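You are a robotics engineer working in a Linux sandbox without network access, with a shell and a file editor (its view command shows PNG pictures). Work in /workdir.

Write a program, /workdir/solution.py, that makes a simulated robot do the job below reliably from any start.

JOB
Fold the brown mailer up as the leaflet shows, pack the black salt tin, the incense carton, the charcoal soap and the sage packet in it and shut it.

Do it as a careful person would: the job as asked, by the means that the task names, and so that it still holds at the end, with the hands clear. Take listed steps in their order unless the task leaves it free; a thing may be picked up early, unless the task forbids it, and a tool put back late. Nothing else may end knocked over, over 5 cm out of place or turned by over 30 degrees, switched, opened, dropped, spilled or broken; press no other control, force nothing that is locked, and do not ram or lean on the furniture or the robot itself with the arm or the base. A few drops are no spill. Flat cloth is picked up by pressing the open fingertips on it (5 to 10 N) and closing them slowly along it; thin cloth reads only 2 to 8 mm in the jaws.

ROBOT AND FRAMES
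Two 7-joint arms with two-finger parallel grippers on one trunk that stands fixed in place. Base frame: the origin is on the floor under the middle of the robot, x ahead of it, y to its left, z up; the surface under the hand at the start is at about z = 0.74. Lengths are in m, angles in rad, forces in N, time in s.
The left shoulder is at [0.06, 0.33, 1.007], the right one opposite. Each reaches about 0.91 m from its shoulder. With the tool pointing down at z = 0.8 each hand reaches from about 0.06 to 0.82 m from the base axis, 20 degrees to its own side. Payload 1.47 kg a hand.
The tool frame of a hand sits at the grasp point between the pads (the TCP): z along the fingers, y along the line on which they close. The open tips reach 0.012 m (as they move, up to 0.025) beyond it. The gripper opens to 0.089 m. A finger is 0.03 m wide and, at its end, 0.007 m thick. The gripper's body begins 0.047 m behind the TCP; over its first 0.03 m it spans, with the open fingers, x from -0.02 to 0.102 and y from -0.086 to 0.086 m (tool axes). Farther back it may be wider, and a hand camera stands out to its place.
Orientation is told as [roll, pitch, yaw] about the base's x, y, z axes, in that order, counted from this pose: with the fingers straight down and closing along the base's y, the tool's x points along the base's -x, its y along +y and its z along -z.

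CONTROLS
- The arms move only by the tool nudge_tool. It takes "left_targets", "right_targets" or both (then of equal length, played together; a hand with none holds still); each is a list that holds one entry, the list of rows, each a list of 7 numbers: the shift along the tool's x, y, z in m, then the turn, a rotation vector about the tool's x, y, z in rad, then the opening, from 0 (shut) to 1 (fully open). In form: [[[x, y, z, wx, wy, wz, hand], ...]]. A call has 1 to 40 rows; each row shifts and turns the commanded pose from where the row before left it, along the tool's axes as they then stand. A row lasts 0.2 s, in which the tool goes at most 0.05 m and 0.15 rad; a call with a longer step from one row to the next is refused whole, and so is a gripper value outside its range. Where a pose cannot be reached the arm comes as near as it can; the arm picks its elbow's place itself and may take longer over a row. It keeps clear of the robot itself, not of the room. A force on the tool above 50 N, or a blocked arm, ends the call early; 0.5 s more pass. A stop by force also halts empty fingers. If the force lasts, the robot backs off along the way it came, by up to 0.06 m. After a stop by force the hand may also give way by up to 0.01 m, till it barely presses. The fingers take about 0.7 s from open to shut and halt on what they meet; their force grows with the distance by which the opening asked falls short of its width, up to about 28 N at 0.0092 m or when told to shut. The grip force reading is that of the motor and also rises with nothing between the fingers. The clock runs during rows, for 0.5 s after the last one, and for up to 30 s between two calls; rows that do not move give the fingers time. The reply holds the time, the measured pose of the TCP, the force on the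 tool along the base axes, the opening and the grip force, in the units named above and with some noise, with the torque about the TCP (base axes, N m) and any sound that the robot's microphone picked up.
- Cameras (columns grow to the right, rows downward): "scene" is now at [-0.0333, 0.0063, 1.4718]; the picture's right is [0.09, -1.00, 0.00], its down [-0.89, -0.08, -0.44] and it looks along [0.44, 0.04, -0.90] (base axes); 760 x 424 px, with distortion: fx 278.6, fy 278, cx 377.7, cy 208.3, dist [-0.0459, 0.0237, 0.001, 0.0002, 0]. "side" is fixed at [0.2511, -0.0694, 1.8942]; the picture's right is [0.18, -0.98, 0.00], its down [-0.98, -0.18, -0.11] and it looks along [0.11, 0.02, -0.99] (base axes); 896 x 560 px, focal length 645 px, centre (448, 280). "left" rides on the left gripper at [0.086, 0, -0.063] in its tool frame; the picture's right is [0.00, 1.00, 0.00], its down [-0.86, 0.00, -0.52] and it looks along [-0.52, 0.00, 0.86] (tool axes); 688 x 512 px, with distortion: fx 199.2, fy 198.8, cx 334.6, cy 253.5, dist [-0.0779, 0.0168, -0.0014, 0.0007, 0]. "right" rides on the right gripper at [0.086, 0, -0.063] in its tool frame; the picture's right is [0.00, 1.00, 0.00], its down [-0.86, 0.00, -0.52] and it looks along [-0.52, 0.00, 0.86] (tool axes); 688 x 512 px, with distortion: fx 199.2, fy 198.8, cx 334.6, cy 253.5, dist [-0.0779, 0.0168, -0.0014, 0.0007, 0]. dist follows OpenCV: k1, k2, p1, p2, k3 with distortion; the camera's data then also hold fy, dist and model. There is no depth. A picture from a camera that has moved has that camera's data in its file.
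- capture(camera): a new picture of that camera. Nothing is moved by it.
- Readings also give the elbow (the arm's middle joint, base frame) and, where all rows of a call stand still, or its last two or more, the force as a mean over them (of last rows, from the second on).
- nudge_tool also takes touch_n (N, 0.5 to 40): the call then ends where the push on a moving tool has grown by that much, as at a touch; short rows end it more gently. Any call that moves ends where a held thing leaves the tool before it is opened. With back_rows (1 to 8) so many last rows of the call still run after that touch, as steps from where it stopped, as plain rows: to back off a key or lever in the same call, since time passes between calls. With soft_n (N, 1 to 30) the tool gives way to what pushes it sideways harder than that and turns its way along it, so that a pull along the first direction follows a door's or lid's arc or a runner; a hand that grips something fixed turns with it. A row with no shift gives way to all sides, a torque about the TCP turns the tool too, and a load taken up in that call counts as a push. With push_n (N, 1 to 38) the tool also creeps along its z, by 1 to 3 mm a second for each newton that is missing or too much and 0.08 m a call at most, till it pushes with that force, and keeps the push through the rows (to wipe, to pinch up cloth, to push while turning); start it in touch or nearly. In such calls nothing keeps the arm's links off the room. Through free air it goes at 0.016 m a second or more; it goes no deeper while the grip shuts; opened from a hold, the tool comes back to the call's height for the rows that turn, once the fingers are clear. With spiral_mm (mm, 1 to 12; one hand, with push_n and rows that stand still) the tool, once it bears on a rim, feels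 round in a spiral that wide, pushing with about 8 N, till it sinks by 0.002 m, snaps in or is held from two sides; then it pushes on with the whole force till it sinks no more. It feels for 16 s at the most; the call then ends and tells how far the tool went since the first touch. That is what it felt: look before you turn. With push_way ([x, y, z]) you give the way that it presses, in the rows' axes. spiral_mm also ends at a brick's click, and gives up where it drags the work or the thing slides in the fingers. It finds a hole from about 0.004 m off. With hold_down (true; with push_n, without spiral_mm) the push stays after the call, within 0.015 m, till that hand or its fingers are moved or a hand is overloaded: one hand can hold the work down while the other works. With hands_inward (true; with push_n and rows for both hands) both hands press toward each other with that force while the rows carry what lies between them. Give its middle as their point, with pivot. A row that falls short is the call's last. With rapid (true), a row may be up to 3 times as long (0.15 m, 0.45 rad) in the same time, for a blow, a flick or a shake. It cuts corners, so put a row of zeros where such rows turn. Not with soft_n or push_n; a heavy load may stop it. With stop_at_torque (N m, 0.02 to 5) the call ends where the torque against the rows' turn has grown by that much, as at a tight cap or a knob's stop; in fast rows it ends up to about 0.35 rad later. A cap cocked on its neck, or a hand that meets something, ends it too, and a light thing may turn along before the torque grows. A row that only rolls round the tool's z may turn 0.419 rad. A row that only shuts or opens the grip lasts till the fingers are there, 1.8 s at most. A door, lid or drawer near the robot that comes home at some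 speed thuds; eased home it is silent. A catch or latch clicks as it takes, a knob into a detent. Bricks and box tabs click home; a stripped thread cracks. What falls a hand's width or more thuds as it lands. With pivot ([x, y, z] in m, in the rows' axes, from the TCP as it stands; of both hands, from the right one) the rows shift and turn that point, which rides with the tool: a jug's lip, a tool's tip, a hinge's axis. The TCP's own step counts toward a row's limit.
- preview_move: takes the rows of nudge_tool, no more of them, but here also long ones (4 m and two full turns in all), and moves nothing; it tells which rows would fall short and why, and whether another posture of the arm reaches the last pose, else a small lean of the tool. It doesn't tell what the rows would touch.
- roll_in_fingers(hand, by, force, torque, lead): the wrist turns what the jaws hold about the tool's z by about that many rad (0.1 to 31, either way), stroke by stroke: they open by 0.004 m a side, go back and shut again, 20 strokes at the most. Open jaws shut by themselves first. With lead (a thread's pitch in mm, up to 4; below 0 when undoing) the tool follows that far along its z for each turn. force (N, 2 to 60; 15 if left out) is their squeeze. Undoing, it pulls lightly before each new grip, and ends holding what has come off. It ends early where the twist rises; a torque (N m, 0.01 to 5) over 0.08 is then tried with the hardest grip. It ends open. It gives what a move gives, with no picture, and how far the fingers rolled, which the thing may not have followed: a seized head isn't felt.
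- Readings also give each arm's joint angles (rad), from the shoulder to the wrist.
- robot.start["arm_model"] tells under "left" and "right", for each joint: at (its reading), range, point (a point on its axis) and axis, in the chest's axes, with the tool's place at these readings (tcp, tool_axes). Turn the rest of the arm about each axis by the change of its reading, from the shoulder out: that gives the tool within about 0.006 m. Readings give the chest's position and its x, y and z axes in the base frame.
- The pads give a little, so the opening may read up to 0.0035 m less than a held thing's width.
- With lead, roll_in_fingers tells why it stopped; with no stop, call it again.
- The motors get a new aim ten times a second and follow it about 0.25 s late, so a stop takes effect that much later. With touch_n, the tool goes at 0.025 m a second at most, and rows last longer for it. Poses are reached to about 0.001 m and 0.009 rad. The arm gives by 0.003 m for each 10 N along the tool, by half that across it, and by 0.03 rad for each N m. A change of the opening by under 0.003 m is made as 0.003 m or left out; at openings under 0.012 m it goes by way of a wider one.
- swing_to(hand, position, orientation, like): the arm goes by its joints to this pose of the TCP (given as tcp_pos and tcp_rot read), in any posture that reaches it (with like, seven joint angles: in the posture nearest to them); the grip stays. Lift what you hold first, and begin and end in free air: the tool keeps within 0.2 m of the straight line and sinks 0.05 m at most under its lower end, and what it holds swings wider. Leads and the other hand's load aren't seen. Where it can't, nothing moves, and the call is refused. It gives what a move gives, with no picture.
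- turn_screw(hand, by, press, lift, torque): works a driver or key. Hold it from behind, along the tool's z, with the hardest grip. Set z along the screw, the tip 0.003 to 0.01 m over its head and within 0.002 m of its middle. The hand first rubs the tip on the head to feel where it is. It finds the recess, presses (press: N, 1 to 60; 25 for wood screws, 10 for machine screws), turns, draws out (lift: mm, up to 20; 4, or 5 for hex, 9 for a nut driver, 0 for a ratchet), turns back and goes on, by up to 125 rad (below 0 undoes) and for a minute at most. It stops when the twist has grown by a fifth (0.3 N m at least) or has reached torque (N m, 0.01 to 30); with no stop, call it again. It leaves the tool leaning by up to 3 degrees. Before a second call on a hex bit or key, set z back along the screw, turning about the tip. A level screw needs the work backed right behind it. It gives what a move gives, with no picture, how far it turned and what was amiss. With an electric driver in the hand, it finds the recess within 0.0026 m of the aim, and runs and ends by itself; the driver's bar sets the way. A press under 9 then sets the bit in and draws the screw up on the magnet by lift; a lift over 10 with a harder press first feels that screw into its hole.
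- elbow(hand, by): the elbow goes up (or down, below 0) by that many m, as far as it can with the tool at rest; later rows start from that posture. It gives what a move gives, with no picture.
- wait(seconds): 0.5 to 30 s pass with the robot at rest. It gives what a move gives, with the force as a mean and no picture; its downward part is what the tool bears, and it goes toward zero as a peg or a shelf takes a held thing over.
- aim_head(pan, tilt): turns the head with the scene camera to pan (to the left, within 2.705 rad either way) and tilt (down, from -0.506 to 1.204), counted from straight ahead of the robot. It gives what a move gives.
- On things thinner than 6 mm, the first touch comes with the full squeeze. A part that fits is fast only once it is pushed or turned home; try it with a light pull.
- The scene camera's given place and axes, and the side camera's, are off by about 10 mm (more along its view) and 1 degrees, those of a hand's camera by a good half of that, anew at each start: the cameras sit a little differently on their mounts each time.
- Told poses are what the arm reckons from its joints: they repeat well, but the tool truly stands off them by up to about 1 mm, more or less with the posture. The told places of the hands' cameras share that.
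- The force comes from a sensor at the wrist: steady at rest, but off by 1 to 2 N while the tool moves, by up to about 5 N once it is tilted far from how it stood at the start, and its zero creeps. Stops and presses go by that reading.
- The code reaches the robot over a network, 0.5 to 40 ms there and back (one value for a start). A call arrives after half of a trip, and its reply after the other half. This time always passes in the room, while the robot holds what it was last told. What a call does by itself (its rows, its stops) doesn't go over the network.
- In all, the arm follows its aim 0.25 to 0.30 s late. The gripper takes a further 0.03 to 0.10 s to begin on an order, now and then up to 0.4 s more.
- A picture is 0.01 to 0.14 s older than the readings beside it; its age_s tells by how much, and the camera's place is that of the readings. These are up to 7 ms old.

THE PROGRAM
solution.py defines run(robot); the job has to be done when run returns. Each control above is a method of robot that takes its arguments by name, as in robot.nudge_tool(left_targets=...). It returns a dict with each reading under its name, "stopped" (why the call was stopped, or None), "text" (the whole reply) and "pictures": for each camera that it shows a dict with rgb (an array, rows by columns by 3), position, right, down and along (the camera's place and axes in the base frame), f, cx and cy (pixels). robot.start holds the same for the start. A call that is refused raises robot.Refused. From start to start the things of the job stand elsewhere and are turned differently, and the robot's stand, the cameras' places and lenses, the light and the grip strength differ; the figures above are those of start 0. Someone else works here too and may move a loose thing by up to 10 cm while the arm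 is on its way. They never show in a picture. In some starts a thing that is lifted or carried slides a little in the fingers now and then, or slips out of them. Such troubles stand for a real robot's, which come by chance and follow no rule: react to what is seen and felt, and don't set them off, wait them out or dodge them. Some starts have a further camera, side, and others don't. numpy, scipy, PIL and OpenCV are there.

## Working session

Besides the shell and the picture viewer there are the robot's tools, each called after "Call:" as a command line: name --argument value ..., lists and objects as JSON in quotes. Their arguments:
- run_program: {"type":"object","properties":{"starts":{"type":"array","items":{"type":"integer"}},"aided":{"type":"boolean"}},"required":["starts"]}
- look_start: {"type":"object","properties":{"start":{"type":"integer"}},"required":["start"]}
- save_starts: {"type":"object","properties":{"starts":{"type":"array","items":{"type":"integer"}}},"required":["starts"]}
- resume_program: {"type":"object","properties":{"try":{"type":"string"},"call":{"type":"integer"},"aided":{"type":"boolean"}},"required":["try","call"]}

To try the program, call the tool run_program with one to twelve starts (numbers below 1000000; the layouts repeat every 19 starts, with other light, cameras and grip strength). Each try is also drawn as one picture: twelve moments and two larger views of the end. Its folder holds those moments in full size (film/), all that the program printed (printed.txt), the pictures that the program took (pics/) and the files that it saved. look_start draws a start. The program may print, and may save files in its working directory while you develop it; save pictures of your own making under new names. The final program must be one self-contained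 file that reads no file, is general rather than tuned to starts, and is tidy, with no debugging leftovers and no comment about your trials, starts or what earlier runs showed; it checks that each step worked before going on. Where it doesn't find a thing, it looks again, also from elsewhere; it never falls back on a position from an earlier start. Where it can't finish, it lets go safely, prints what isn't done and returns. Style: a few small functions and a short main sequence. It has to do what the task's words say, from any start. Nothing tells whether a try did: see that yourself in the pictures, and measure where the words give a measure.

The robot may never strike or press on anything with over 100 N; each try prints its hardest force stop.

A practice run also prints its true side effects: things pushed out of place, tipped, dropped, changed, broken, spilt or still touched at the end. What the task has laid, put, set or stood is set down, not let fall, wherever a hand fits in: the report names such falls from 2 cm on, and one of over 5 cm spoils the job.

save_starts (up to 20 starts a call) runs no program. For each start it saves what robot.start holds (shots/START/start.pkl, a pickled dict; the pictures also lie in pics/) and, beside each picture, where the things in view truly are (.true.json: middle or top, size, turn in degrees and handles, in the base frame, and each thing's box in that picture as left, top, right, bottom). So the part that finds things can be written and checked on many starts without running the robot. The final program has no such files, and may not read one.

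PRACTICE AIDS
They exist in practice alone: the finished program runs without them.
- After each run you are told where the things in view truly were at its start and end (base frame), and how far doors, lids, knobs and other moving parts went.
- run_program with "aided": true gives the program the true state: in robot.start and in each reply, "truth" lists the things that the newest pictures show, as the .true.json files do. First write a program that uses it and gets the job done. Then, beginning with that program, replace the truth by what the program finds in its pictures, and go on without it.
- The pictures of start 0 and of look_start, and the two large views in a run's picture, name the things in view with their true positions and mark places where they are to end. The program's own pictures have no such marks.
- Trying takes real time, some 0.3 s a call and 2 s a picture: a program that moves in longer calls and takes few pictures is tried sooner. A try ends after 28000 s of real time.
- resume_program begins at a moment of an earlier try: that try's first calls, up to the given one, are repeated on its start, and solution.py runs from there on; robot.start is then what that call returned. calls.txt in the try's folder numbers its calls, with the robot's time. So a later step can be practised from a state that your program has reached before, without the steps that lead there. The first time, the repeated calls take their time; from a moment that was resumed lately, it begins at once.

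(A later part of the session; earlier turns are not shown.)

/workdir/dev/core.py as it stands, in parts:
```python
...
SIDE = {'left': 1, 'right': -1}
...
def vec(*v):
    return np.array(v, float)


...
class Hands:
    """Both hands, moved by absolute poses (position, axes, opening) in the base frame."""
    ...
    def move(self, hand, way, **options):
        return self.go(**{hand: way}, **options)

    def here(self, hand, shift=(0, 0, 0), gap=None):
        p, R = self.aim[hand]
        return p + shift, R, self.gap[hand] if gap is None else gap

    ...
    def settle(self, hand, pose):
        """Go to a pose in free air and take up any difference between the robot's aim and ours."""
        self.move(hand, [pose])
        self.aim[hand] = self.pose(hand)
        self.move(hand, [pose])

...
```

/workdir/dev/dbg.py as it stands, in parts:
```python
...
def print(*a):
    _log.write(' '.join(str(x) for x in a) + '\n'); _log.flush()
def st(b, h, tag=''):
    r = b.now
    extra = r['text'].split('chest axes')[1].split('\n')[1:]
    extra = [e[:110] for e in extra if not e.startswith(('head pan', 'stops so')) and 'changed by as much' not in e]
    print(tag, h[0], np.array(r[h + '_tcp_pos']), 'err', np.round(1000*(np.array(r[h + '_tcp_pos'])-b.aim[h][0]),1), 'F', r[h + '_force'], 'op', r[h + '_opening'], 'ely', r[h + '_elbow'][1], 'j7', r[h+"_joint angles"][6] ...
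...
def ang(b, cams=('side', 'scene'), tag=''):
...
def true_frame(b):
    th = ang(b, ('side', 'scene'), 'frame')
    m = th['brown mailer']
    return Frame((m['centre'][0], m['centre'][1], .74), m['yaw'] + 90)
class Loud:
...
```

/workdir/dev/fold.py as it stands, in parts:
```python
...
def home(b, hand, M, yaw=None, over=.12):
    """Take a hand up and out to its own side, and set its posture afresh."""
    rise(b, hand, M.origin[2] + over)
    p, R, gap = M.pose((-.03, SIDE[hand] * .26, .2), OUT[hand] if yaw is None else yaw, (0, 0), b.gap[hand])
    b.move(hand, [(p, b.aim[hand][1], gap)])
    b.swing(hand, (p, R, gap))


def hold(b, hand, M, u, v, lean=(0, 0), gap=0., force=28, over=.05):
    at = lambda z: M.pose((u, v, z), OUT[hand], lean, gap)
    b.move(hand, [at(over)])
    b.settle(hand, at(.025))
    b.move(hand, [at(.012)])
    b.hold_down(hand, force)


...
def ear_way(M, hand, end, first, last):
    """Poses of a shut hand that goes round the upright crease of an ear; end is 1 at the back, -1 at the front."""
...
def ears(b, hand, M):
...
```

```bash
cd /workdir; ls dev; cat dev/core.py dev/frame.py
```

```text
core.py
dbg.py
e1.py
e10.py
e11.py
e12.py
e2.py
e3.py
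e4.py
e5.py
e6.py
e7.py
e8.py
e9.py
fold.py
frame.py
jl.py
kin.py
last.sh
lib0.py
mk.sh
vis.py
import numpy as np, cv2
from scipy.spatial.transform import Rotation

HANDS = ('left', 'right')
SIDE = {'left': 1, 'right': -1}
DOWN = np.diag([-1., 1., -1.])      # tool axes with the fingers straight down
FULL = 0.0888                       # widest opening


def vec(*v):
    return np.array(v, float)


def rot(axis, deg):
    return Rotation.from_euler(axis, deg, degrees=True).as_matrix()


def rotvec(R):
    return Rotation.from_matrix(R).as_rotvec()


def turned(v):
    return Rotation.from_rotvec(v).as_matrix()


def reach(gap):
    """How far the fingertips stand beyond the TCP at this opening."""
    return np.sqrt(.055 ** 2 - (gap / 2 - .0089) ** 2) - .0299


class Arm:
    """Kinematics of one arm, from the robot's own model."""

    def __init__(self, model, chest):
        self.at, self.range = np.array(model['at']), np.array(model['range'])
        self.points = np.array(model['point']) + chest
        self.axes = np.array(model['axis']) / np.linalg.norm(model['axis'], axis=1)[:, None]
        self.tcp = np.array(model['tcp']) + chest
        self.R = Rotation.from_matrix(np.array(model['tool_axes']).T).as_matrix()

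    def forward(self, q):
        R, t, points, axes = np.eye(3), np.zeros(3), [], []
        for point, axis, Q in zip(self.points, self.axes, turned(self.axes * (q - self.at)[:, None])):
            points.append(R @ point + t)
            axes.append(R @ axis)
            t, R = t + R @ (point - Q @ point), R @ Q
        p, points, axes = R @ self.tcp + t, np.array(points), np.array(axes)
        return p, R @ self.R, np.vstack([np.cross(axes, p - points).T, axes.T]), points

    def solve(self, p, R, swivel=0.):
        """Joint angles for a pose, with the elbow up."""
        out = p - R[:, 2] * .2 - self.points[0]
        q = vec(np.arctan2(out[1], out[0]) * self.axes[0][2], 0, swivel, 2.2, 0, 1, 0)
        q[6] = rotvec(self.forward(q)[1].T @ R)[2] * np.sign(self.axes[6] @ self.R[:, 2])
        free = [0, 1, 3, 4, 5, 6]
        for _ in range(80):
            a, B, J, _ = self.forward(q)
            err, J = np.r_[p - a, .3 * rotvec(R @ B.T)], J[:, free] * vec(1, 1, 1, .3, .3, .3)[:, None]
            if np.abs(err).max() < 1e-4:
                break
            step = J.T @ np.linalg.solve(J @ J.T + 2e-4 * np.eye(6), err)
            q[free] += step * min(1, .4 / np.abs(step).max())
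        q[[4, 6]] = (q[[4, 6]] + np.pi) % (2 * np.pi) - np.pi
        return q


class Hands:
    """Both hands, moved by absolute poses (position, axes, opening) in the base frame."""

    def __init__(self, robot):
        self.robot, self.now = robot, robot.start
        chest = np.array(robot.start['chest position'])
        self.arm = {h: Arm(robot.start['arm_model'][h], chest) for h in HANDS}
        self.aim = {h: self.pose(h) for h in HANDS}
        self.gap = {h: self.now[h + '_opening'] for h in HANDS}

    def pose(self, hand):
        R = Rotation.from_euler('xyz', self.now[hand + '_tcp_rot']).as_matrix() @ DOWN
        return np.array(self.now[hand + '_tcp_pos']), R

    def force(self, hand):
        return np.array(self.now[hand + '_force'])

    def rows(self, hand, way, step, turn):
        (p, R), gap, out = self.aim[hand], self.gap[hand], []
        for q, Q, g in way:
            spin = rotvec(R.T @ Q)
            n = int(max(1, np.ceil(np.linalg.norm(q - p) / step - 1e-6), np.ceil(np.linalg.norm(spin) / turn)))
            out += [(p + (q - p) * t, R @ turned(spin * t), gap + (g - gap) * t) for t in np.arange(1, n + 1) / n]
            p, R, gap = q, Q, g
        return out

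    def go(self, step=.04, turn=.13, left=None, right=None, **options):
        """Lead one or both hands through lists of poses; True if the call was stopped early."""
        ways = {h: self.rows(h, w, step, turn) for h, w in zip(HANDS, (left, right)) if w}
        count = max(map(len, ways.values()))
        for first in range(0, count, 40):
            targets = {}
            for hand, way in ways.items():
                (p, R), rows = self.aim[hand], []
                for q, Q, gap in (way + way[-1:] * (count - len(way)))[first:first + 40]:
                    rows.append([*(R.T @ (q - p)), *rotvec(R.T @ Q), np.clip(gap / FULL, 0, 1)])
                    p, R = q, Q
                self.aim[hand], self.gap[hand] = (p, R), gap
                targets[hand + '_targets'] = [np.array(rows).tolist()]
            self.now = self.robot.nudge_tool(**targets, **options)
            if self.now['stopped'] or 'push_n' in options:
                self.aim.update({h: self.pose(h) for h in ways})
            if self.now['stopped']:
                return True
        return False

    def move(self, hand, way, **options):
        return self.go(**{hand: way}, **options)

    def here(self, hand, shift=(0, 0, 0), gap=None):
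        p, R = self.aim[hand]
        return p + shift, R, self.gap[hand] if gap is None else gap

    def swing(self, hand, pose, swivel=0.):
        """Go by the joints to a pose in free air, in the elbow-up posture."""
        p, R, gap = pose
        self.now = self.robot.swing_to(hand=hand, position=p.tolist(), like=self.arm[hand].solve(p, R, swivel).tolist(),
                                       orientation=Rotation.from_matrix(R @ DOWN).as_euler('xyz').tolist())
        self.aim[hand] = self.pose(hand) if self.now['stopped'] else (p, R)

    def touch(self, hand, shift, force=3, step=.04):
        return self.move(hand, [self.here(hand, shift)], touch_n=force, step=step)

    def settle(self, hand, pose):
        """Go to a pose in free air and take up any difference between the robot's aim and ours."""
        self.move(hand, [pose])
        self.aim[hand] = self.pose(hand)
        self.move(hand, [pose])

    def hold_down(self, hand, force=20):
        """Press on what lies just under the fingertips, without pushing it aside, and keep pressing."""
        self.touch(hand, (0, 0, -.03))
        down = dict(push_way=(self.aim[hand][1].T @ vec(0, 0, -1)).tolist(), hold_down=True)
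        for share in (.5, 1, 1):
            ease = self.force(hand) * vec(1, 1, 0) * (2 if share == 1 and self.force(hand)[2] < .7 * force else 1) * .0005
            self.move(hand, [self.here(hand, ease)] * 5, push_n=force * share, **down)


class Frame:
    """The mailer's frame: origin on the table under the middle of its floor, u toward the lid, v left."""

    def __init__(self, origin, yaw):
        self.origin, self.yaw, self.R = np.array(origin, float), yaw, rot('z', yaw)

    def point(self, u, v, z):
        return self.origin + self.R @ vec(u, v, z)

    def pose(self, at, yaw=0, lean=(0, 0), gap=0., finger=0):
        """The pose that puts a fingertip (-1, 1, or 0 for between them) at a point; the wrist leans toward u, v."""
        R = self.R @ turned(np.radians([-lean[1], lean[0], 0])) @ rot('z', yaw) @ DOWN
        return self.point(*at) - R @ vec(0, finger * gap / 2, reach(gap)), R, gap

    def tip(self, pose, gap, finger=0):
        return self.R.T @ (pose[0] + pose[1] @ vec(0, finger * gap / 2, reach(gap)) - self.origin)


class Crease:
    """A level crease of the mailer, worked by the outer finger of a hand that closes across it."""

    def __init__(self, frame, at, out, yaw):
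        self.frame, self.at, self.out, self.yaw = frame, vec(*at), vec(*out), yaw
        self.finger = np.sign(rot('z', yaw)[:2, 1] @ self.out)

    def place(self, d, z, lean=3, gap=FULL):
        return self.frame.pose((*(self.at + self.out * d), z), self.yaw, self.out * lean, gap, self.finger)

    def arc(self, r, deg, lean=3, gap=FULL, z=0.):
        return self.place(r * np.cos(np.radians(deg)), z + r * np.sin(np.radians(deg)), lean, gap)

    def tip(self, pose, gap=FULL):
        p = self.frame.tip(pose, gap, self.finger)
        return (p[:2] - self.at) @ self.out, p[2]
```

```bash
cd /workdir; cat dev/fold.py dev/dbg.py dev/e11.py dev/e12.py dev/mk.sh dev/last.sh dev/vis.py
```

```text
OUT = {'left': -90, 'right': 90}    # yaw at which a hand closes along u with its camera outward
OTHER = {'left': 'right', 'right': 'left'}


def rise(b, hand, to):
    """Straight up till the TCP is at this height."""
    for _ in range(3):
        lack = to - b.pose(hand)[0][2]
        if lack > .005:
            b.move(hand, [b.here(hand, (0, 0, lack))])
            b.aim[hand] = b.pose(hand)


def home(b, hand, M, yaw=None, over=.12):
    """Take a hand up and out to its own side, and set its posture afresh."""
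    rise(b, hand, M.origin[2] + over)
    p, R, gap = M.pose((-.03, SIDE[hand] * .26, .2), OUT[hand] if yaw is None else yaw, (0, 0), b.gap[hand])
    b.move(hand, [(p, b.aim[hand][1], gap)])
    b.swing(hand, (p, R, gap))


def hold(b, hand, M, u, v, lean=(0, 0), gap=0., force=28, over=.05):
    at = lambda z: M.pose((u, v, z), OUT[hand], lean, gap)
    b.move(hand, [at(over)])
    b.settle(hand, at(.025))
    b.move(hand, [at(.012)])
    b.hold_down(hand, force)


def pry(b, hand, c, length, top, push, gap=.04):
    """Press a pad on the edge of a flat flap and lift it by friction; True if it held."""
    lean = np.degrees(.0042 / gap)
    b.move(hand, [c.place(length + .01, .04, lean, gap)])
    b.settle(hand, c.place(length + .01, .008, lean, gap))
    b.touch(hand, (0, 0, -.02))
    z = c.tip(b.pose(hand), gap)[1]
    out, r, dz = c.frame.R @ np.r_[c.out, 0], length, 0
    for _ in range(8):
        b.move(hand, [c.place(r, z + dz, lean, gap)] * 3, step=.004)
        F, h = b.force(hand), c.tip(b.pose(hand), gap)[1] - z
        print('load', F, np.array(c.tip(b.pose(hand), gap)))
        if abs(push - F @ out) < .15 * push and h < .0004:
            break
        r -= np.clip(push - F @ out, -5, 5) * .0007
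        dz -= h if h > .0002 else -.0003 * max(0, F[2] - 1)
    for t in np.linspace(0, top, 7)[1:]:
        b.move(hand, [c.arc(r, t, lean, gap, z + dz)] * 3, step=.004)
        along = out * np.cos(np.radians(t)) + vec(0, 0, np.sin(np.radians(t)))
        N = b.force(hand) @ along
        ang(b, (hand,), 't %.1f N %.1f F %s' % (t, N, b.force(hand)))
        if N < .25 * push:
            break
        r -= np.clip(push - N, -2, 2) * .0007
    b.move(hand, [c.arc(r + .002, t * .6, lean, gap, z + dz), c.arc(length + .012, t / 3, lean, gap, z)], step=.005)
    ang(b, (hand,), 'free')
    return N >= .25 * push


def sweep(c, table, first, last, gap=FULL, z=.001):
    """Poses along a table of (angle, radius, lean) about a crease."""
    a, r, lean = np.array(table).T
    return [c.arc(np.interp(t, a, r), t, np.interp(t, a, lean), gap, z) for t in np.linspace(first, last, int(abs(last - first) / 5) + 1)]


def front_wall(b, M):
    hold(b, 'right', M, .018, -.045, (20, 0)); st(b, 'right'); M = true_frame(b)
    pry(b, 'left', Crease(M, (-.0563, -.03), (-1, 0), -90), .0632, 40, 9); st(b, 'left')
    M = true_frame(b)
    c = Crease(M, (-.0563, .068), (-1, 0), -90)
    b.move('left', [c.place(.08, .02, 12)]); b.settle('left', c.place(.075, .004, 12))
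    table = [(0, .057, 12), (20, .054, 12), (45, .048, 12), (70, .045, 12), (160, .045, 12)]
    b.move('left', sweep(c, table, 0, 0, z=.003), step=.005)
    b.move('left', sweep(c, table, 0, 146, z=.003) + sweep(c, table, 146, 146, z=.003) * 15, step=.01); st(b, 'left'); ang(b, ('right', 'left'), 'top')
    b.move('left', sweep(c, table, 146, 65, z=.003), step=.01); ang(b, ('right', 'left'), 'free')
    home(b, 'left', M)


def back_wall(b, M):
    rise(b, 'right', .79)
    hold(b, 'right', M, .15, -.005, (-15, 0)); st(b, 'right'); M = true_frame(b)
    b.move('left', [M.pose((.27, .13, .08), -90, (0, 0), .04)])
    pry(b, 'left', Crease(M, (.229, .025), (1, 0), -90), .056, 32, 9); st(b, 'left')
    rise(b, 'right', .79)
    b.move('right', [M.pose((.09, -.02, .04), 90, (0, 0), .05), M.pose((.02, -.12, .04), 90, (0, -8), .05)])
    hold(b, 'right', M, 0, -.19, (0, -8), .05, over=.04); M = true_frame(b)
    c = Crease(M, (.0563, 0), (1, 0), -90)
    b.move('left', [c.place(.24, .03, 6)]); b.settle('left', c.place(.24, .002, 6))
    table = [(0, .224, 6), (10, .222, 8), (30, .218, 15), (50, .213, 15), (80, .201, 12), (110, .199, 5), (180, .199, 5)]
    b.move('left', sweep(c, table, 0, 0), step=.005)
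    b.move('left', sweep(c, table, 0, 149) + sweep(c, table, 149, 149) * 25, step=.02); ang(b, ('right', 'left', 'side'), 'top')
    b.move('left', sweep(c, table, 149, 72), step=.02); ang(b, ('right', 'left', 'side'), 'free')
    home(b, 'left', M, over=.28)


def ear_way(M, hand, end, first, last):
    """Poses of a shut hand that goes round the upright crease of an ear; end is 1 at the back, -1 at the front."""
    way, s = [], SIDE[hand]
    for t in np.linspace(first, last, int(abs(last - first) / 8) + 2):
        r, a = np.interp(t, (-40, 0, 60, 180), (.05, .04, .04, .04)), np.radians(t)
        lean = (np.interp(t, (10, 60), (0, -18)), s * np.interp(t, (45, 110), (38, 10))) if end > 0 else (0, 0)
        way.append(M.pose((end * (.063 - r * np.sin(a)), s * (.0898 + r * np.cos(a)), .02), OUT[hand], lean))
    return way


def ears(b, hand, M):
    for end in (1, -1):
        p, R, g = ear_way(M, hand, end, -40, 0)[0]
        out = M.R @ vec(0, SIDE[hand] * .045 * (end > 0), .06)
        b.move(hand, [(p + out + vec(0, 0, .03), R, g)])
        b.settle(hand, (p + out, R, g))
        last = -40
        for t in (0, 60, 100, 115, 125, 135):
            way = ear_way(M, hand, end, last, t); last = t
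            b.move(hand, way + way[-1:] * 10, step=.01); st(b, hand); ang(b, ('left', 'right', 'side'), t)
            if t > 110:
                last = 35
                b.move(hand, ear_way(M, hand, end, t, last), step=.01); ang(b, ('left', 'right', 'side'), 'free')
        b.move(hand, [b.here(hand, M.R @ vec(-.01 * (end > 0), SIDE[hand] * .05, .07))])

import json, time
np.set_printoptions(suppress=True, precision=4, linewidth=200)
_joints = open('joints.txt', 'w')
_log = open('log.txt', 'w')
def print(*a):
    _log.write(' '.join(str(x) for x in a) + '\n'); _log.flush()
def st(b, h, tag=''):
    r = b.now
    extra = r['text'].split('chest axes')[1].split('\n')[1:]
    extra = [e[:110] for e in extra if not e.startswith(('head pan', 'stops so')) and 'changed by as much' not in e]
    print(tag, h[0], np.array(r[h + '_tcp_pos']), 'err', np.round(1000*(np.array(r[h + '_tcp_pos'])-b.aim[h][0]),1), 'F', r[h + '_force'], 'op', r[h + '_opening'], 'ely', r[h + '_elbow'][1], 'j7', r[h+"_joint angles"][6])
TH = {}
def ang(b, cams=('side', 'scene'), tag=''):
    th = {}
    for c in cams:
        r = b.robot.capture(camera=c)
        for t in r.get('truth') or []: th[t['name']] = t
    TH.update(th)
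    short = lambda n: ''.join(w[0] for w in n.replace('brown mailer ', '').split())
    m = th.get('brown mailer', {})
    for w, e in (('back', 'back'), ('front', 'front')):
        for s in ('left', 'right'):
            t = th.get('brown mailer %s %s ear' % (s, e))
            if t and 'brown mailer %s wall' % w not in th and abs(t['axis'][2]) > .01:
                a = np.array(t['axis']) * np.sign(t['axis'][2])
                th['brown mailer %s wall' % w] = {'now': round(np.degrees(np.arctan2(a[2], a[0] * (1 if w == 'back' else -1))), 1)}
    print(tag, 'M', m.get('centre'), m.get('yaw'), m.get('tilt'), ' '.join('%s=%g' % (short(n), t['now']) for n, t in sorted(th.items()) if abs(t.get('now', 0)) > .25))
    return th
def true_frame(b):
    th = ang(b, ('side', 'scene'), 'frame')
    m = th['brown mailer']
    return Frame((m['centre'][0], m['centre'][1], .74), m['yaw'] + 90)
class Loud:
    def __init__(self, robot):
        self.robot, self.start, self.n = robot, robot.start, 0
    def __getattr__(self, name):
        def call(**k):
            self.n += 1
            r = getattr(self.robot, name)(**k)
            if name != 'capture' and 'chest axes' in r['text']:
                _joints.write(json.dumps({'n': self.n, 'call': name, **{k: v for k, v in r.items() if k.startswith(('left', 'right', 'time'))}}) + '\n'); _joints.flush()
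                for e in r['text'].split('chest axes')[1].split('\n')[1:]:
                    if not e.startswith(('head pan', 'stops so')) and 'changed by as much' not in e: print('  #%d %s: %s' % (self.n, name[:5], e[:260]))
            return r
        return call
_go = Hands.go
def _loud_go(self, *a, **k):
    r = _go(self, *a, **k)
    for h in HANDS:
        if k.get(h):
            e = 1000 * (self.pose(h)[0] - self.aim[h][0])
            if np.abs(e).max() > 6 and np.abs(self.force(h)).max() < 3: print('  SHORT', h, self.pose(h)[0], np.round(e, 1), self.now[h + '_joint angles'], self.now['stopped'])
    return r
Hands.go = _loud_go
def run(robot):
    b = Hands(Loud(robot)); M = Frame((.389, -.002, .74), 0)
    for h in HANDS: b.swing(h, M.pose((-.03, SIDE[h] * .26, .2), OUT[h], (0, 0), FULL))
    M = true_frame(b)
    front_wall(b, M)
    back_wall(b, true_frame(b))
    print('calls', b.robot.n)
def run(robot):
    b = Hands(Loud(robot)); M = true_frame(b)
    ears(b, 'left', M)
    home(b, 'left', M)
#!/bin/bash
cd /workdir/dev; cat "$@" > /workdir/solution.py; python3 -m py_compile /workdir/solution.py && echo ok
#!/bin/bash
d=$(ls -d /workdir/runs/* | tail -${1:-1} | head -1); echo $d; cat $d/log.txt | cut -c1-230
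import numpy as np, cv2, json
def load(path):
    c=json.load(open(path+'.json')); c['rgb']=cv2.imread(path+'.png')[:,:,::-1].copy(); return c
def project(c,P):
    P=np.asarray(P,float)-np.array(c['position'])
    x,y,z=P@np.array(c['right']),P@np.array(c['down']),P@np.array(c['along'])
    x,y=x/z,y/z
    k1,k2,p1,p2,k3=c.get('dist',[0]*5)
    r2=x*x+y*y; k=1+k1*r2+k2*r2**2+k3*r2**3
    xd=x*k+2*p1*x*y+p2*(r2+2*x*x); yd=y*k+p1*(r2+2*y*y)+2*p2*x*y
    return np.stack([c['f']*xd+c['cx'],c.get('fy',c['f'])*yd+c['cy']],-1)
def ortho(c,ctr,yaw,xr,yr,res,z=0.743):
    xs=np.arange(xr[1],xr[0],-res); ys=np.arange(yr[1],yr[0],-res)
    X,Y=np.meshgrid(xs,ys,indexing='ij'); a=np.radians(yaw)
    P=np.stack([ctr[0]+X*np.cos(a)-Y*np.sin(a),ctr[1]+X*np.sin(a)+Y*np.cos(a),np.full_like(X,z)],-1)
    uv=project(c,P).astype(np.float32)
    return cv2.remap(c['rgb'],uv[...,0],uv[...,1],cv2.INTER_CUBIC)
```

View /workdir/start0/pics/000_side.png

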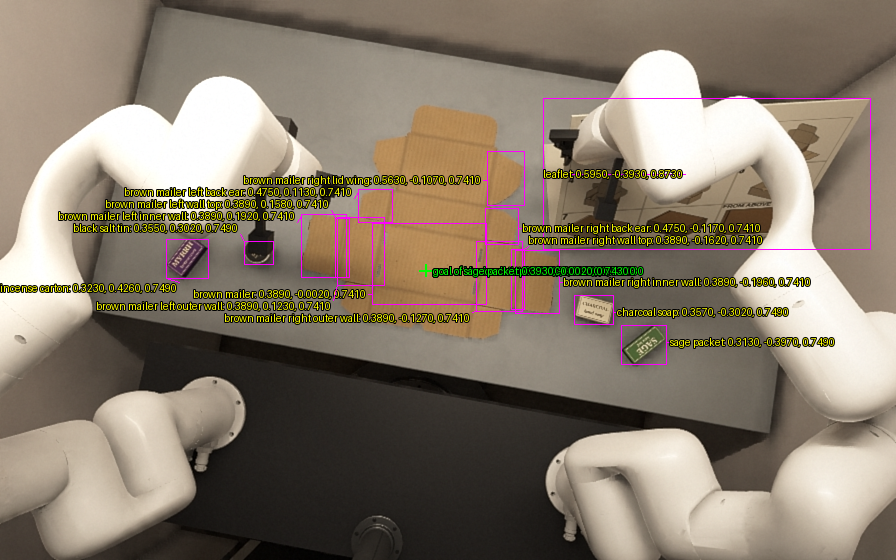

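```bash
cd /workdir; ls runs/026_start0 runs/026_start0/film runs/026_start0/pics | head -80; dev/last.sh; ls start0/pics; cat shots/0/pics/000_side.true.json | head -c 6000
```

```text
runs/026_start0:
calls.txt
film
film.png
joints.txt
log.txt
pics
printed.txt
solution.py

runs/026_start0/film:
00_0s.png
01_16s.png
02_33s.png
03_45s.png
04_69s.png
05_88s.png
06_106s.png
07_128s.png
08_152s.png
09_173s.png
10_207s.png
11_232s.png

runs/026_start0/pics:
138_side.json
138_side.png
139_scene.json
139_scene.png
145_left.json
145_left.png
146_right.json
146_right.png
147_side.json
147_side.png
149_left.json
149_left.png
150_right.json
150_right.png
151_side.json
151_side.png
154_left.json
154_left.png
155_right.json
155_right.png
156_side.json
156_side.png
158_left.json
158_left.png
159_right.json
159_right.png
160_side.json
160_side.png
162_left.json
162_left.png
163_right.json
163_right.png
164_side.json
164_side.png
167_left.json
167_left.png
168_right.json
168_right.png
169_side.json
169_side.png
171_left.json
171_left.png
172_right.json
172_right.png
173_side.json
173_side.png
175_left.json
175_left.png
176_right.json
176_right.png
177_side.json
177_side.png
180_left.json
180_left.png
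181_right.json
/workdir/runs/026_start0
frame M [0.387, -0.004, 0.742] -90.0 0 bw=77.3 fw=79.5 rbe=-1.3 rfe=-1.1
 l [0.4497 0.141  0.7787] err [-0.3  0.2 -0.5] F [1.2, 0.3, 0.2] op 0.0 ely 0.2869 j7 0.738
0 M [0.387, -0.004, 0.742] -90.0 0 bw=84.2 fw=79.6 lbe=15.3 rbe=-1.3 rfe=-1.1
 l [0.4075 0.1186 0.7793] err [-0.7  0.3 -0.3] F [-0.1, 0.6, 0.6] op 0.0 ely 0.286 j7 0.171
60 M [0.386, -0.004, 0.742] -90.0 0 bw=91.1 fw=79.6 lbe=80.5 lfe=-1.1 rbe=-1.3
 l [0.4022 0.0854 0.7818] err [-1.   0.6 -0.6] F [-0.4, 0.6, 0.6] op 0.0 ely 0.2581 j7 1.065
100 M [0.386, -0.004, 0.742] -90.0 0 bw=77.9 fw=79.6 lbe=124.8 lfe=-1.1 rbe=-1.3 rfe=-1.1
 l [0.4056 0.0735 0.7823] err [-0.7  0.4 -0.5] F [-0.3, 0.1, 0.5] op 0.0 ely 0.2369 j7 1.676
115 M [0.387, -0.004, 0.742] -90.0 0 bw=73.4 fw=79.6 lbe=138.2 lfe=-1.1 rbe=-1.3 rfe=-1.1
free M [0.387, -0.004, 0.742] -90.0 0 bw=70.1 fw=79.6 lbe=78.4 rbe=-1.3 rfe=-1.1
 l [0.4089 0.0675 0.7826] err [-0.8  0.5 -0.2] F [-0.5, 0.5, 0.4] op 0.0 ely 0.2751 j7 0.325
125 M [0.387, -0.004, 0.742] -90.0 0 bw=67.3 fw=79.6 lbe=144.3 lfe=-1.1 rbe=-1.3 rfe=-1.1
free M [0.387, -0.004, 0.742] -90.0 0 bw=67 fw=79.6 lbe=83.5 rbe=-1.3 rfe=-1.1
 l [0.4129 0.0622 0.7829] err [-1.3  0.5  0.1] F [-0.9, -0.2, 0.5] op 0.0 ely 0.2831 j7 0.353
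135 M [0.387, -0.004, 0.742] -90.0 0 bw=66.9 fw=79.6 lbe=150.6 lfe=-1.1 rbe=-1.3 rfe=-1.1
free M [0.387, -0.004, 0.742] -90.0 0 bw=67 fw=79.6 lbe=87.8 lfe=-1.1 rbe=-1.3 rfe=-1.1
 l [0.3248 0.1258 0.7846] err [0.8 0.  0.2] F [-1.5, 1.4, 0.5] op 0.0 ely 0.2909 j7 2.115
0 M [0.387, -0.004, 0.742] -90.0 0 bw=67 fw=90 lbe=87.8 lfe=17.2 rbe=-1.3 rfe=-1.1
 l [0.3591 0.1061 0.7852] err [0.5 0.3 0.8] F [0.1, 1.5, 0.6] op 0.0 ely 0.305 j7 2.306
60 M [0.391, -0.004, 0.742] -91.0 0 bw=67 fw=91.7 lbe=87.8 lfe=84.1 liw=0.3 low=-0.3 lwt=0.4 rbe=-1.3 rfe=-1.1
 l [0.3647 0.0791 0.7851] err [1.3 0.2 0.7] F [0.9, 0.2, 2.1] op 0.0 ely 0.305 j7 2.44
100 M [0.391, -0.004, 0.742] -91.0 0 bw=67 fw=88.9 lbe=87.8 lfe=137.1 lwt=0.4 rbe=-1.3 rfe=-1.1
 l [0.3616 0.069  0.7853] err [1.3 0.1 0.9] F [0.5, 0.7, 0.1] op 0.0 ely 0.304 j7 2.478
115 M [0.391, -0.004, 0.742] -91.0 0 bw=67 fw=77.6 lbe=87.8 lfe=145.7 lwt=0.4 rbe=-1.3 rfe=-1.1
free M [0.391, -0.004, 0.742] -91.0 0 bw=67 fw=75 lbe=87.8 lfe=83.2 liw=0.3 lwt=0.4 rbe=-1.3 rfe=-1.1
 l [0.3582 0.0627 0.7852] err [ 1.4 -0.2  0.8] F [0.6, 0.2, 0.7] op 0.0 ely 0.3017 j7 2.494
125 M [0.391, -0.004, 0.742] -91.0 0 bw=67 fw=73.4 lbe=87.8 lfe=152.3 lwt=0.4 rbe=-1.3 rfe=-1.1
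free M [0.391, -0.004, 0.742] -91.0 0 bw=67 fw=73.2 lbe=87.8 lfe=88.5 liw=0.3 lwt=0.4 rbe=-1.3 rfe=-1.1
 l [0.3536 0.0578 0.7848] err [1.3 0.3 0.4] F [0.7, 0.0, 0.3] op 0.0 ely 0.3029 j7 2.532
135 M [0.391, -0.004, 0.742] -91.0 0 bw=67 fw=70.2 lbe=87.8 lfe=159.4 lwt=0.4 rbe=-1.3 rfe=-1.1
free M [0.391, -0.004, 0.742] -91.0 0 bw=67 fw=70.1 lbe=87.8 lfe=93.2 liw=0.3 lwt=0.4 rbe=-1.2 rfe=-1.1
000_left.json
000_left.png
000_right.json
000_right.png
000_scene.json
000_scene.png
000_side.json
000_side.png
{"time_s": 0.0, "things": [{"name": "brown mailer", "centre": [0.389, -0.002, 0.741], "size": [0.186, 0.113, 0.003], "yaw": -90.0, "tilt": 0, "foot_top_z": [0.74, 0.743], "box": [372, 223, 486, 304]}, {"name": "black salt tin", "centre": [0.355, 0.302, 0.749], "size": [0.049, 0.049, 0.019], "yaw": -117.0, "tilt": 0, "foot_top_z": [0.74, 0.759], "box": [244, 241, 273, 264]}, {"name": "brown mailer inside", "top": [0.393, -0.002, 0.743], "size": [0.142, 0.086], "yaw": -90.0}, {"name": "incense carton", "centre": [0.323, 0.426, 0.749], "size": [0.066, 0.036, 0.019], "yaw": -26.0, "tilt": 0, "foot_top_z": [0.74, 0.759], "box": [166, 239, 208, 278]}, {"name": "charcoal soap", "centre": [0.357, -0.302, 0.749], "size": [0.06, 0.038, 0.019], "yaw": -95.0, "tilt": 0, "foot_top_z": [0.74, 0.759], "box": [574, 295, 613, 324]}, {"name": "sage packet", "centre": [0.313, -0.397, 0.749], "size": [0.072, 0.03, 0.019], "yaw": 138.0, "tilt": 0, "foot_top_z": [0.74, 0.759], "box": [621, 325, 666, 364]}, {"name": "leaflet", "centre": [0.595, -0.393, 0.873], "size": [0.42, 0.193, 0.265], "yaw": -77.0, "tilt": 0, "foot_top_z": [0.74, 1.005], "box": [543, 98, 870, 249]}, {"name": "brown mailer right lid wing", "centre": [0.563, -0.107, 0.741], "handles": [[0.575, -0.13, 0.741]], "moves": "turns", "axis":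 [-1.0, 0.0, 0.0], "pivot": [0.561, -0.084, 0.741], "now": 0.0, "shut_open": [90.0, 0.0], "box": [487, 151, 524, 205]}, {"name": "brown mailer right back ear", "centre": [0.475, -0.117, 0.741], "handles": [[0.471, -0.136, 0.741]], "moves": "turns", "axis": [-1.0, 0.0, 0.0], "pivot": [0.477, -0.092, 0.741], "now": 0.0, "shut_open": [90.0, 0.0], "box": [485, 208, 518, 244]}, {"name": "brown mailer right inner wall", "centre": [0.389, -0.196, 0.741], "handles": [[0.389, -0.219, 0.741]], "moves": "turns", "axis": [-1.0, 0.0, 0.0], "pivot": [0.389, -0.165, 0.741], "now": 0.0, "shut_open": [90.0, 0.0], "box": [515, 250, 559, 313]}, {"name": "brown mailer right wall top", "centre": [0.389, -0.162, 0.741], "moves": "turns", "axis": [-1.0, 0.0, 0.0], "pivot": [0.389, -0.158, 0.741], "now": 0.0, "shut_open": [90.0, 0.0], "box": [511, 249, 524, 309]}, {"name": "brown mailer left inner wall", "centre": [0.389, 0.192, 0.741], "handles": [[0.389, 0.216, 0.741]], "moves": "turns", "axis": [1.0, 0.0, 0.0], "pivot": [0.389, 0.161, 0.741], "now": 0.0, "shut_open": [90.0, 0.0], "box": [301, 214, 346, 277]}, {"name": "brown mailer left wall top", "centre": [0.389, 0.158, 0.741], "moves": "turns", "axis": [1.0, 0.0, 0.0], "pivot": [0.389, 0.155, 0.741], "now": 0.0, "shut_open": [90.0, 0.0], "box": [335, 218, 349, 277]}, {"name": "brown mailer left outer wall", "centre": [0.389, 0.123, 0.741], "moves": "turns", "axis": [1.0, 0.0, 0.0], "pivot": [0.389, 0.092, 0.741], "now": -0.0, "shut_open": [90.0, 0.0], "box": [337, 217, 384, 285]}, {"name": "brown mailer right outer wall", "centre": [0.389, -0.127, 0.741], "moves": "turns", "axis": [-1.0, 0.0, 0.0], "pivot": [0.389, -0.095, 0.741], "now": -0.0, "shut_open": [90.0, 0.0], "box": [476, 241, 522, 311]}, {"name": "brown mailer left back ear", "centre":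 [0.475, 0.113, 0.741], "handles": [[0.471, 0.133, 0.741]], "moves": "turns", "axis": [1.0, 0.0, 0.0], "pivot": [0.477, 0.088, 0.741], "now": 0.0, "shut_open": [90.0, 0.0], "box": [358, 189, 392, 222]}]}
```

```bash
cd /workdir; ls runs/026_start0/pics | tail -8; cat runs/026_start0/calls.txt | tail -5 | cut -c1-200
```

```text
221_side.json
221_side.png
223_left.json
223_left.png
224_right.json
224_right.png
225_side.json
225_side.png
196 227.5 s capture
197 228.7 s nudge_tool
198 229.4 s nudge_tool
199 230.8 s nudge_tool
200 232.1 s swing_to
```

View /workdir/runs/026_start0/film/11_232s.png

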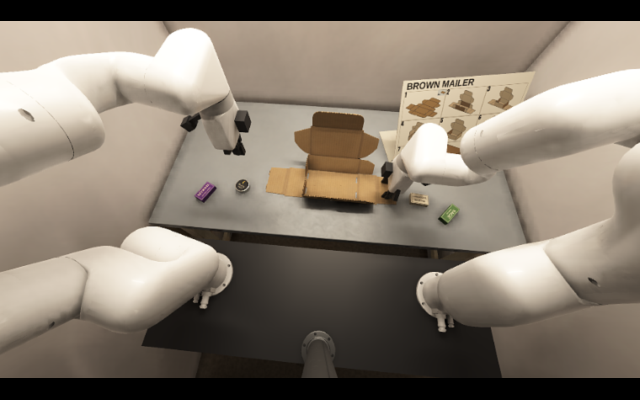

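```bash
cd /workdir; python3 - <<'E'
s=open('dev/fold.py').read()
i=s.index('def ears(')
s=s[:i]+'''def ears(b, hand, M):
    for end in (1, -1):
        way = ear_way(M, hand, end, -40, 112)
        p, R, g = way[0]
        out = M.R @ vec(0, SIDE[hand] * .045 * (end > 0), .06)
        b.move(hand, [(p + out + vec(0, 0, .03), R, g)])
        b.settle(hand, (p + out, R, g))
        b.move(hand, way + way[-1:] * 12 + ear_way(M, hand, end, 112, 35), step=.012); st(b, hand); ang(b, ('left', 'right', 'side'), 'free')
        b.move(hand, [b.here(hand, M.R @ vec(-.01 * (end > 0), SIDE[hand] * .05, .07))])
'''
open('dev/fold.py','w').write(s)
E
cat > dev/e13.py <<'E'
def run(robot):
    b = Hands(Loud(robot)); M = true_frame(b)
    ears(b, 'left', M)
    home(b, 'left', M)
    home(b, 'right', M)
    M = true_frame(b)
    hold(b, 'left', M, 0, .19, (0, 8), .05, over=.04); M = true_frame(b)
    ears(b, 'right', M)
    home(b, 'right', M, 0)
    ang(b, ('left', 'right', 'side'), 'end')
    print('calls', b.robot.n)
E
dev/mk.sh core.py dbg.py frame.py fold.py e13.py
```

```text
ok
```

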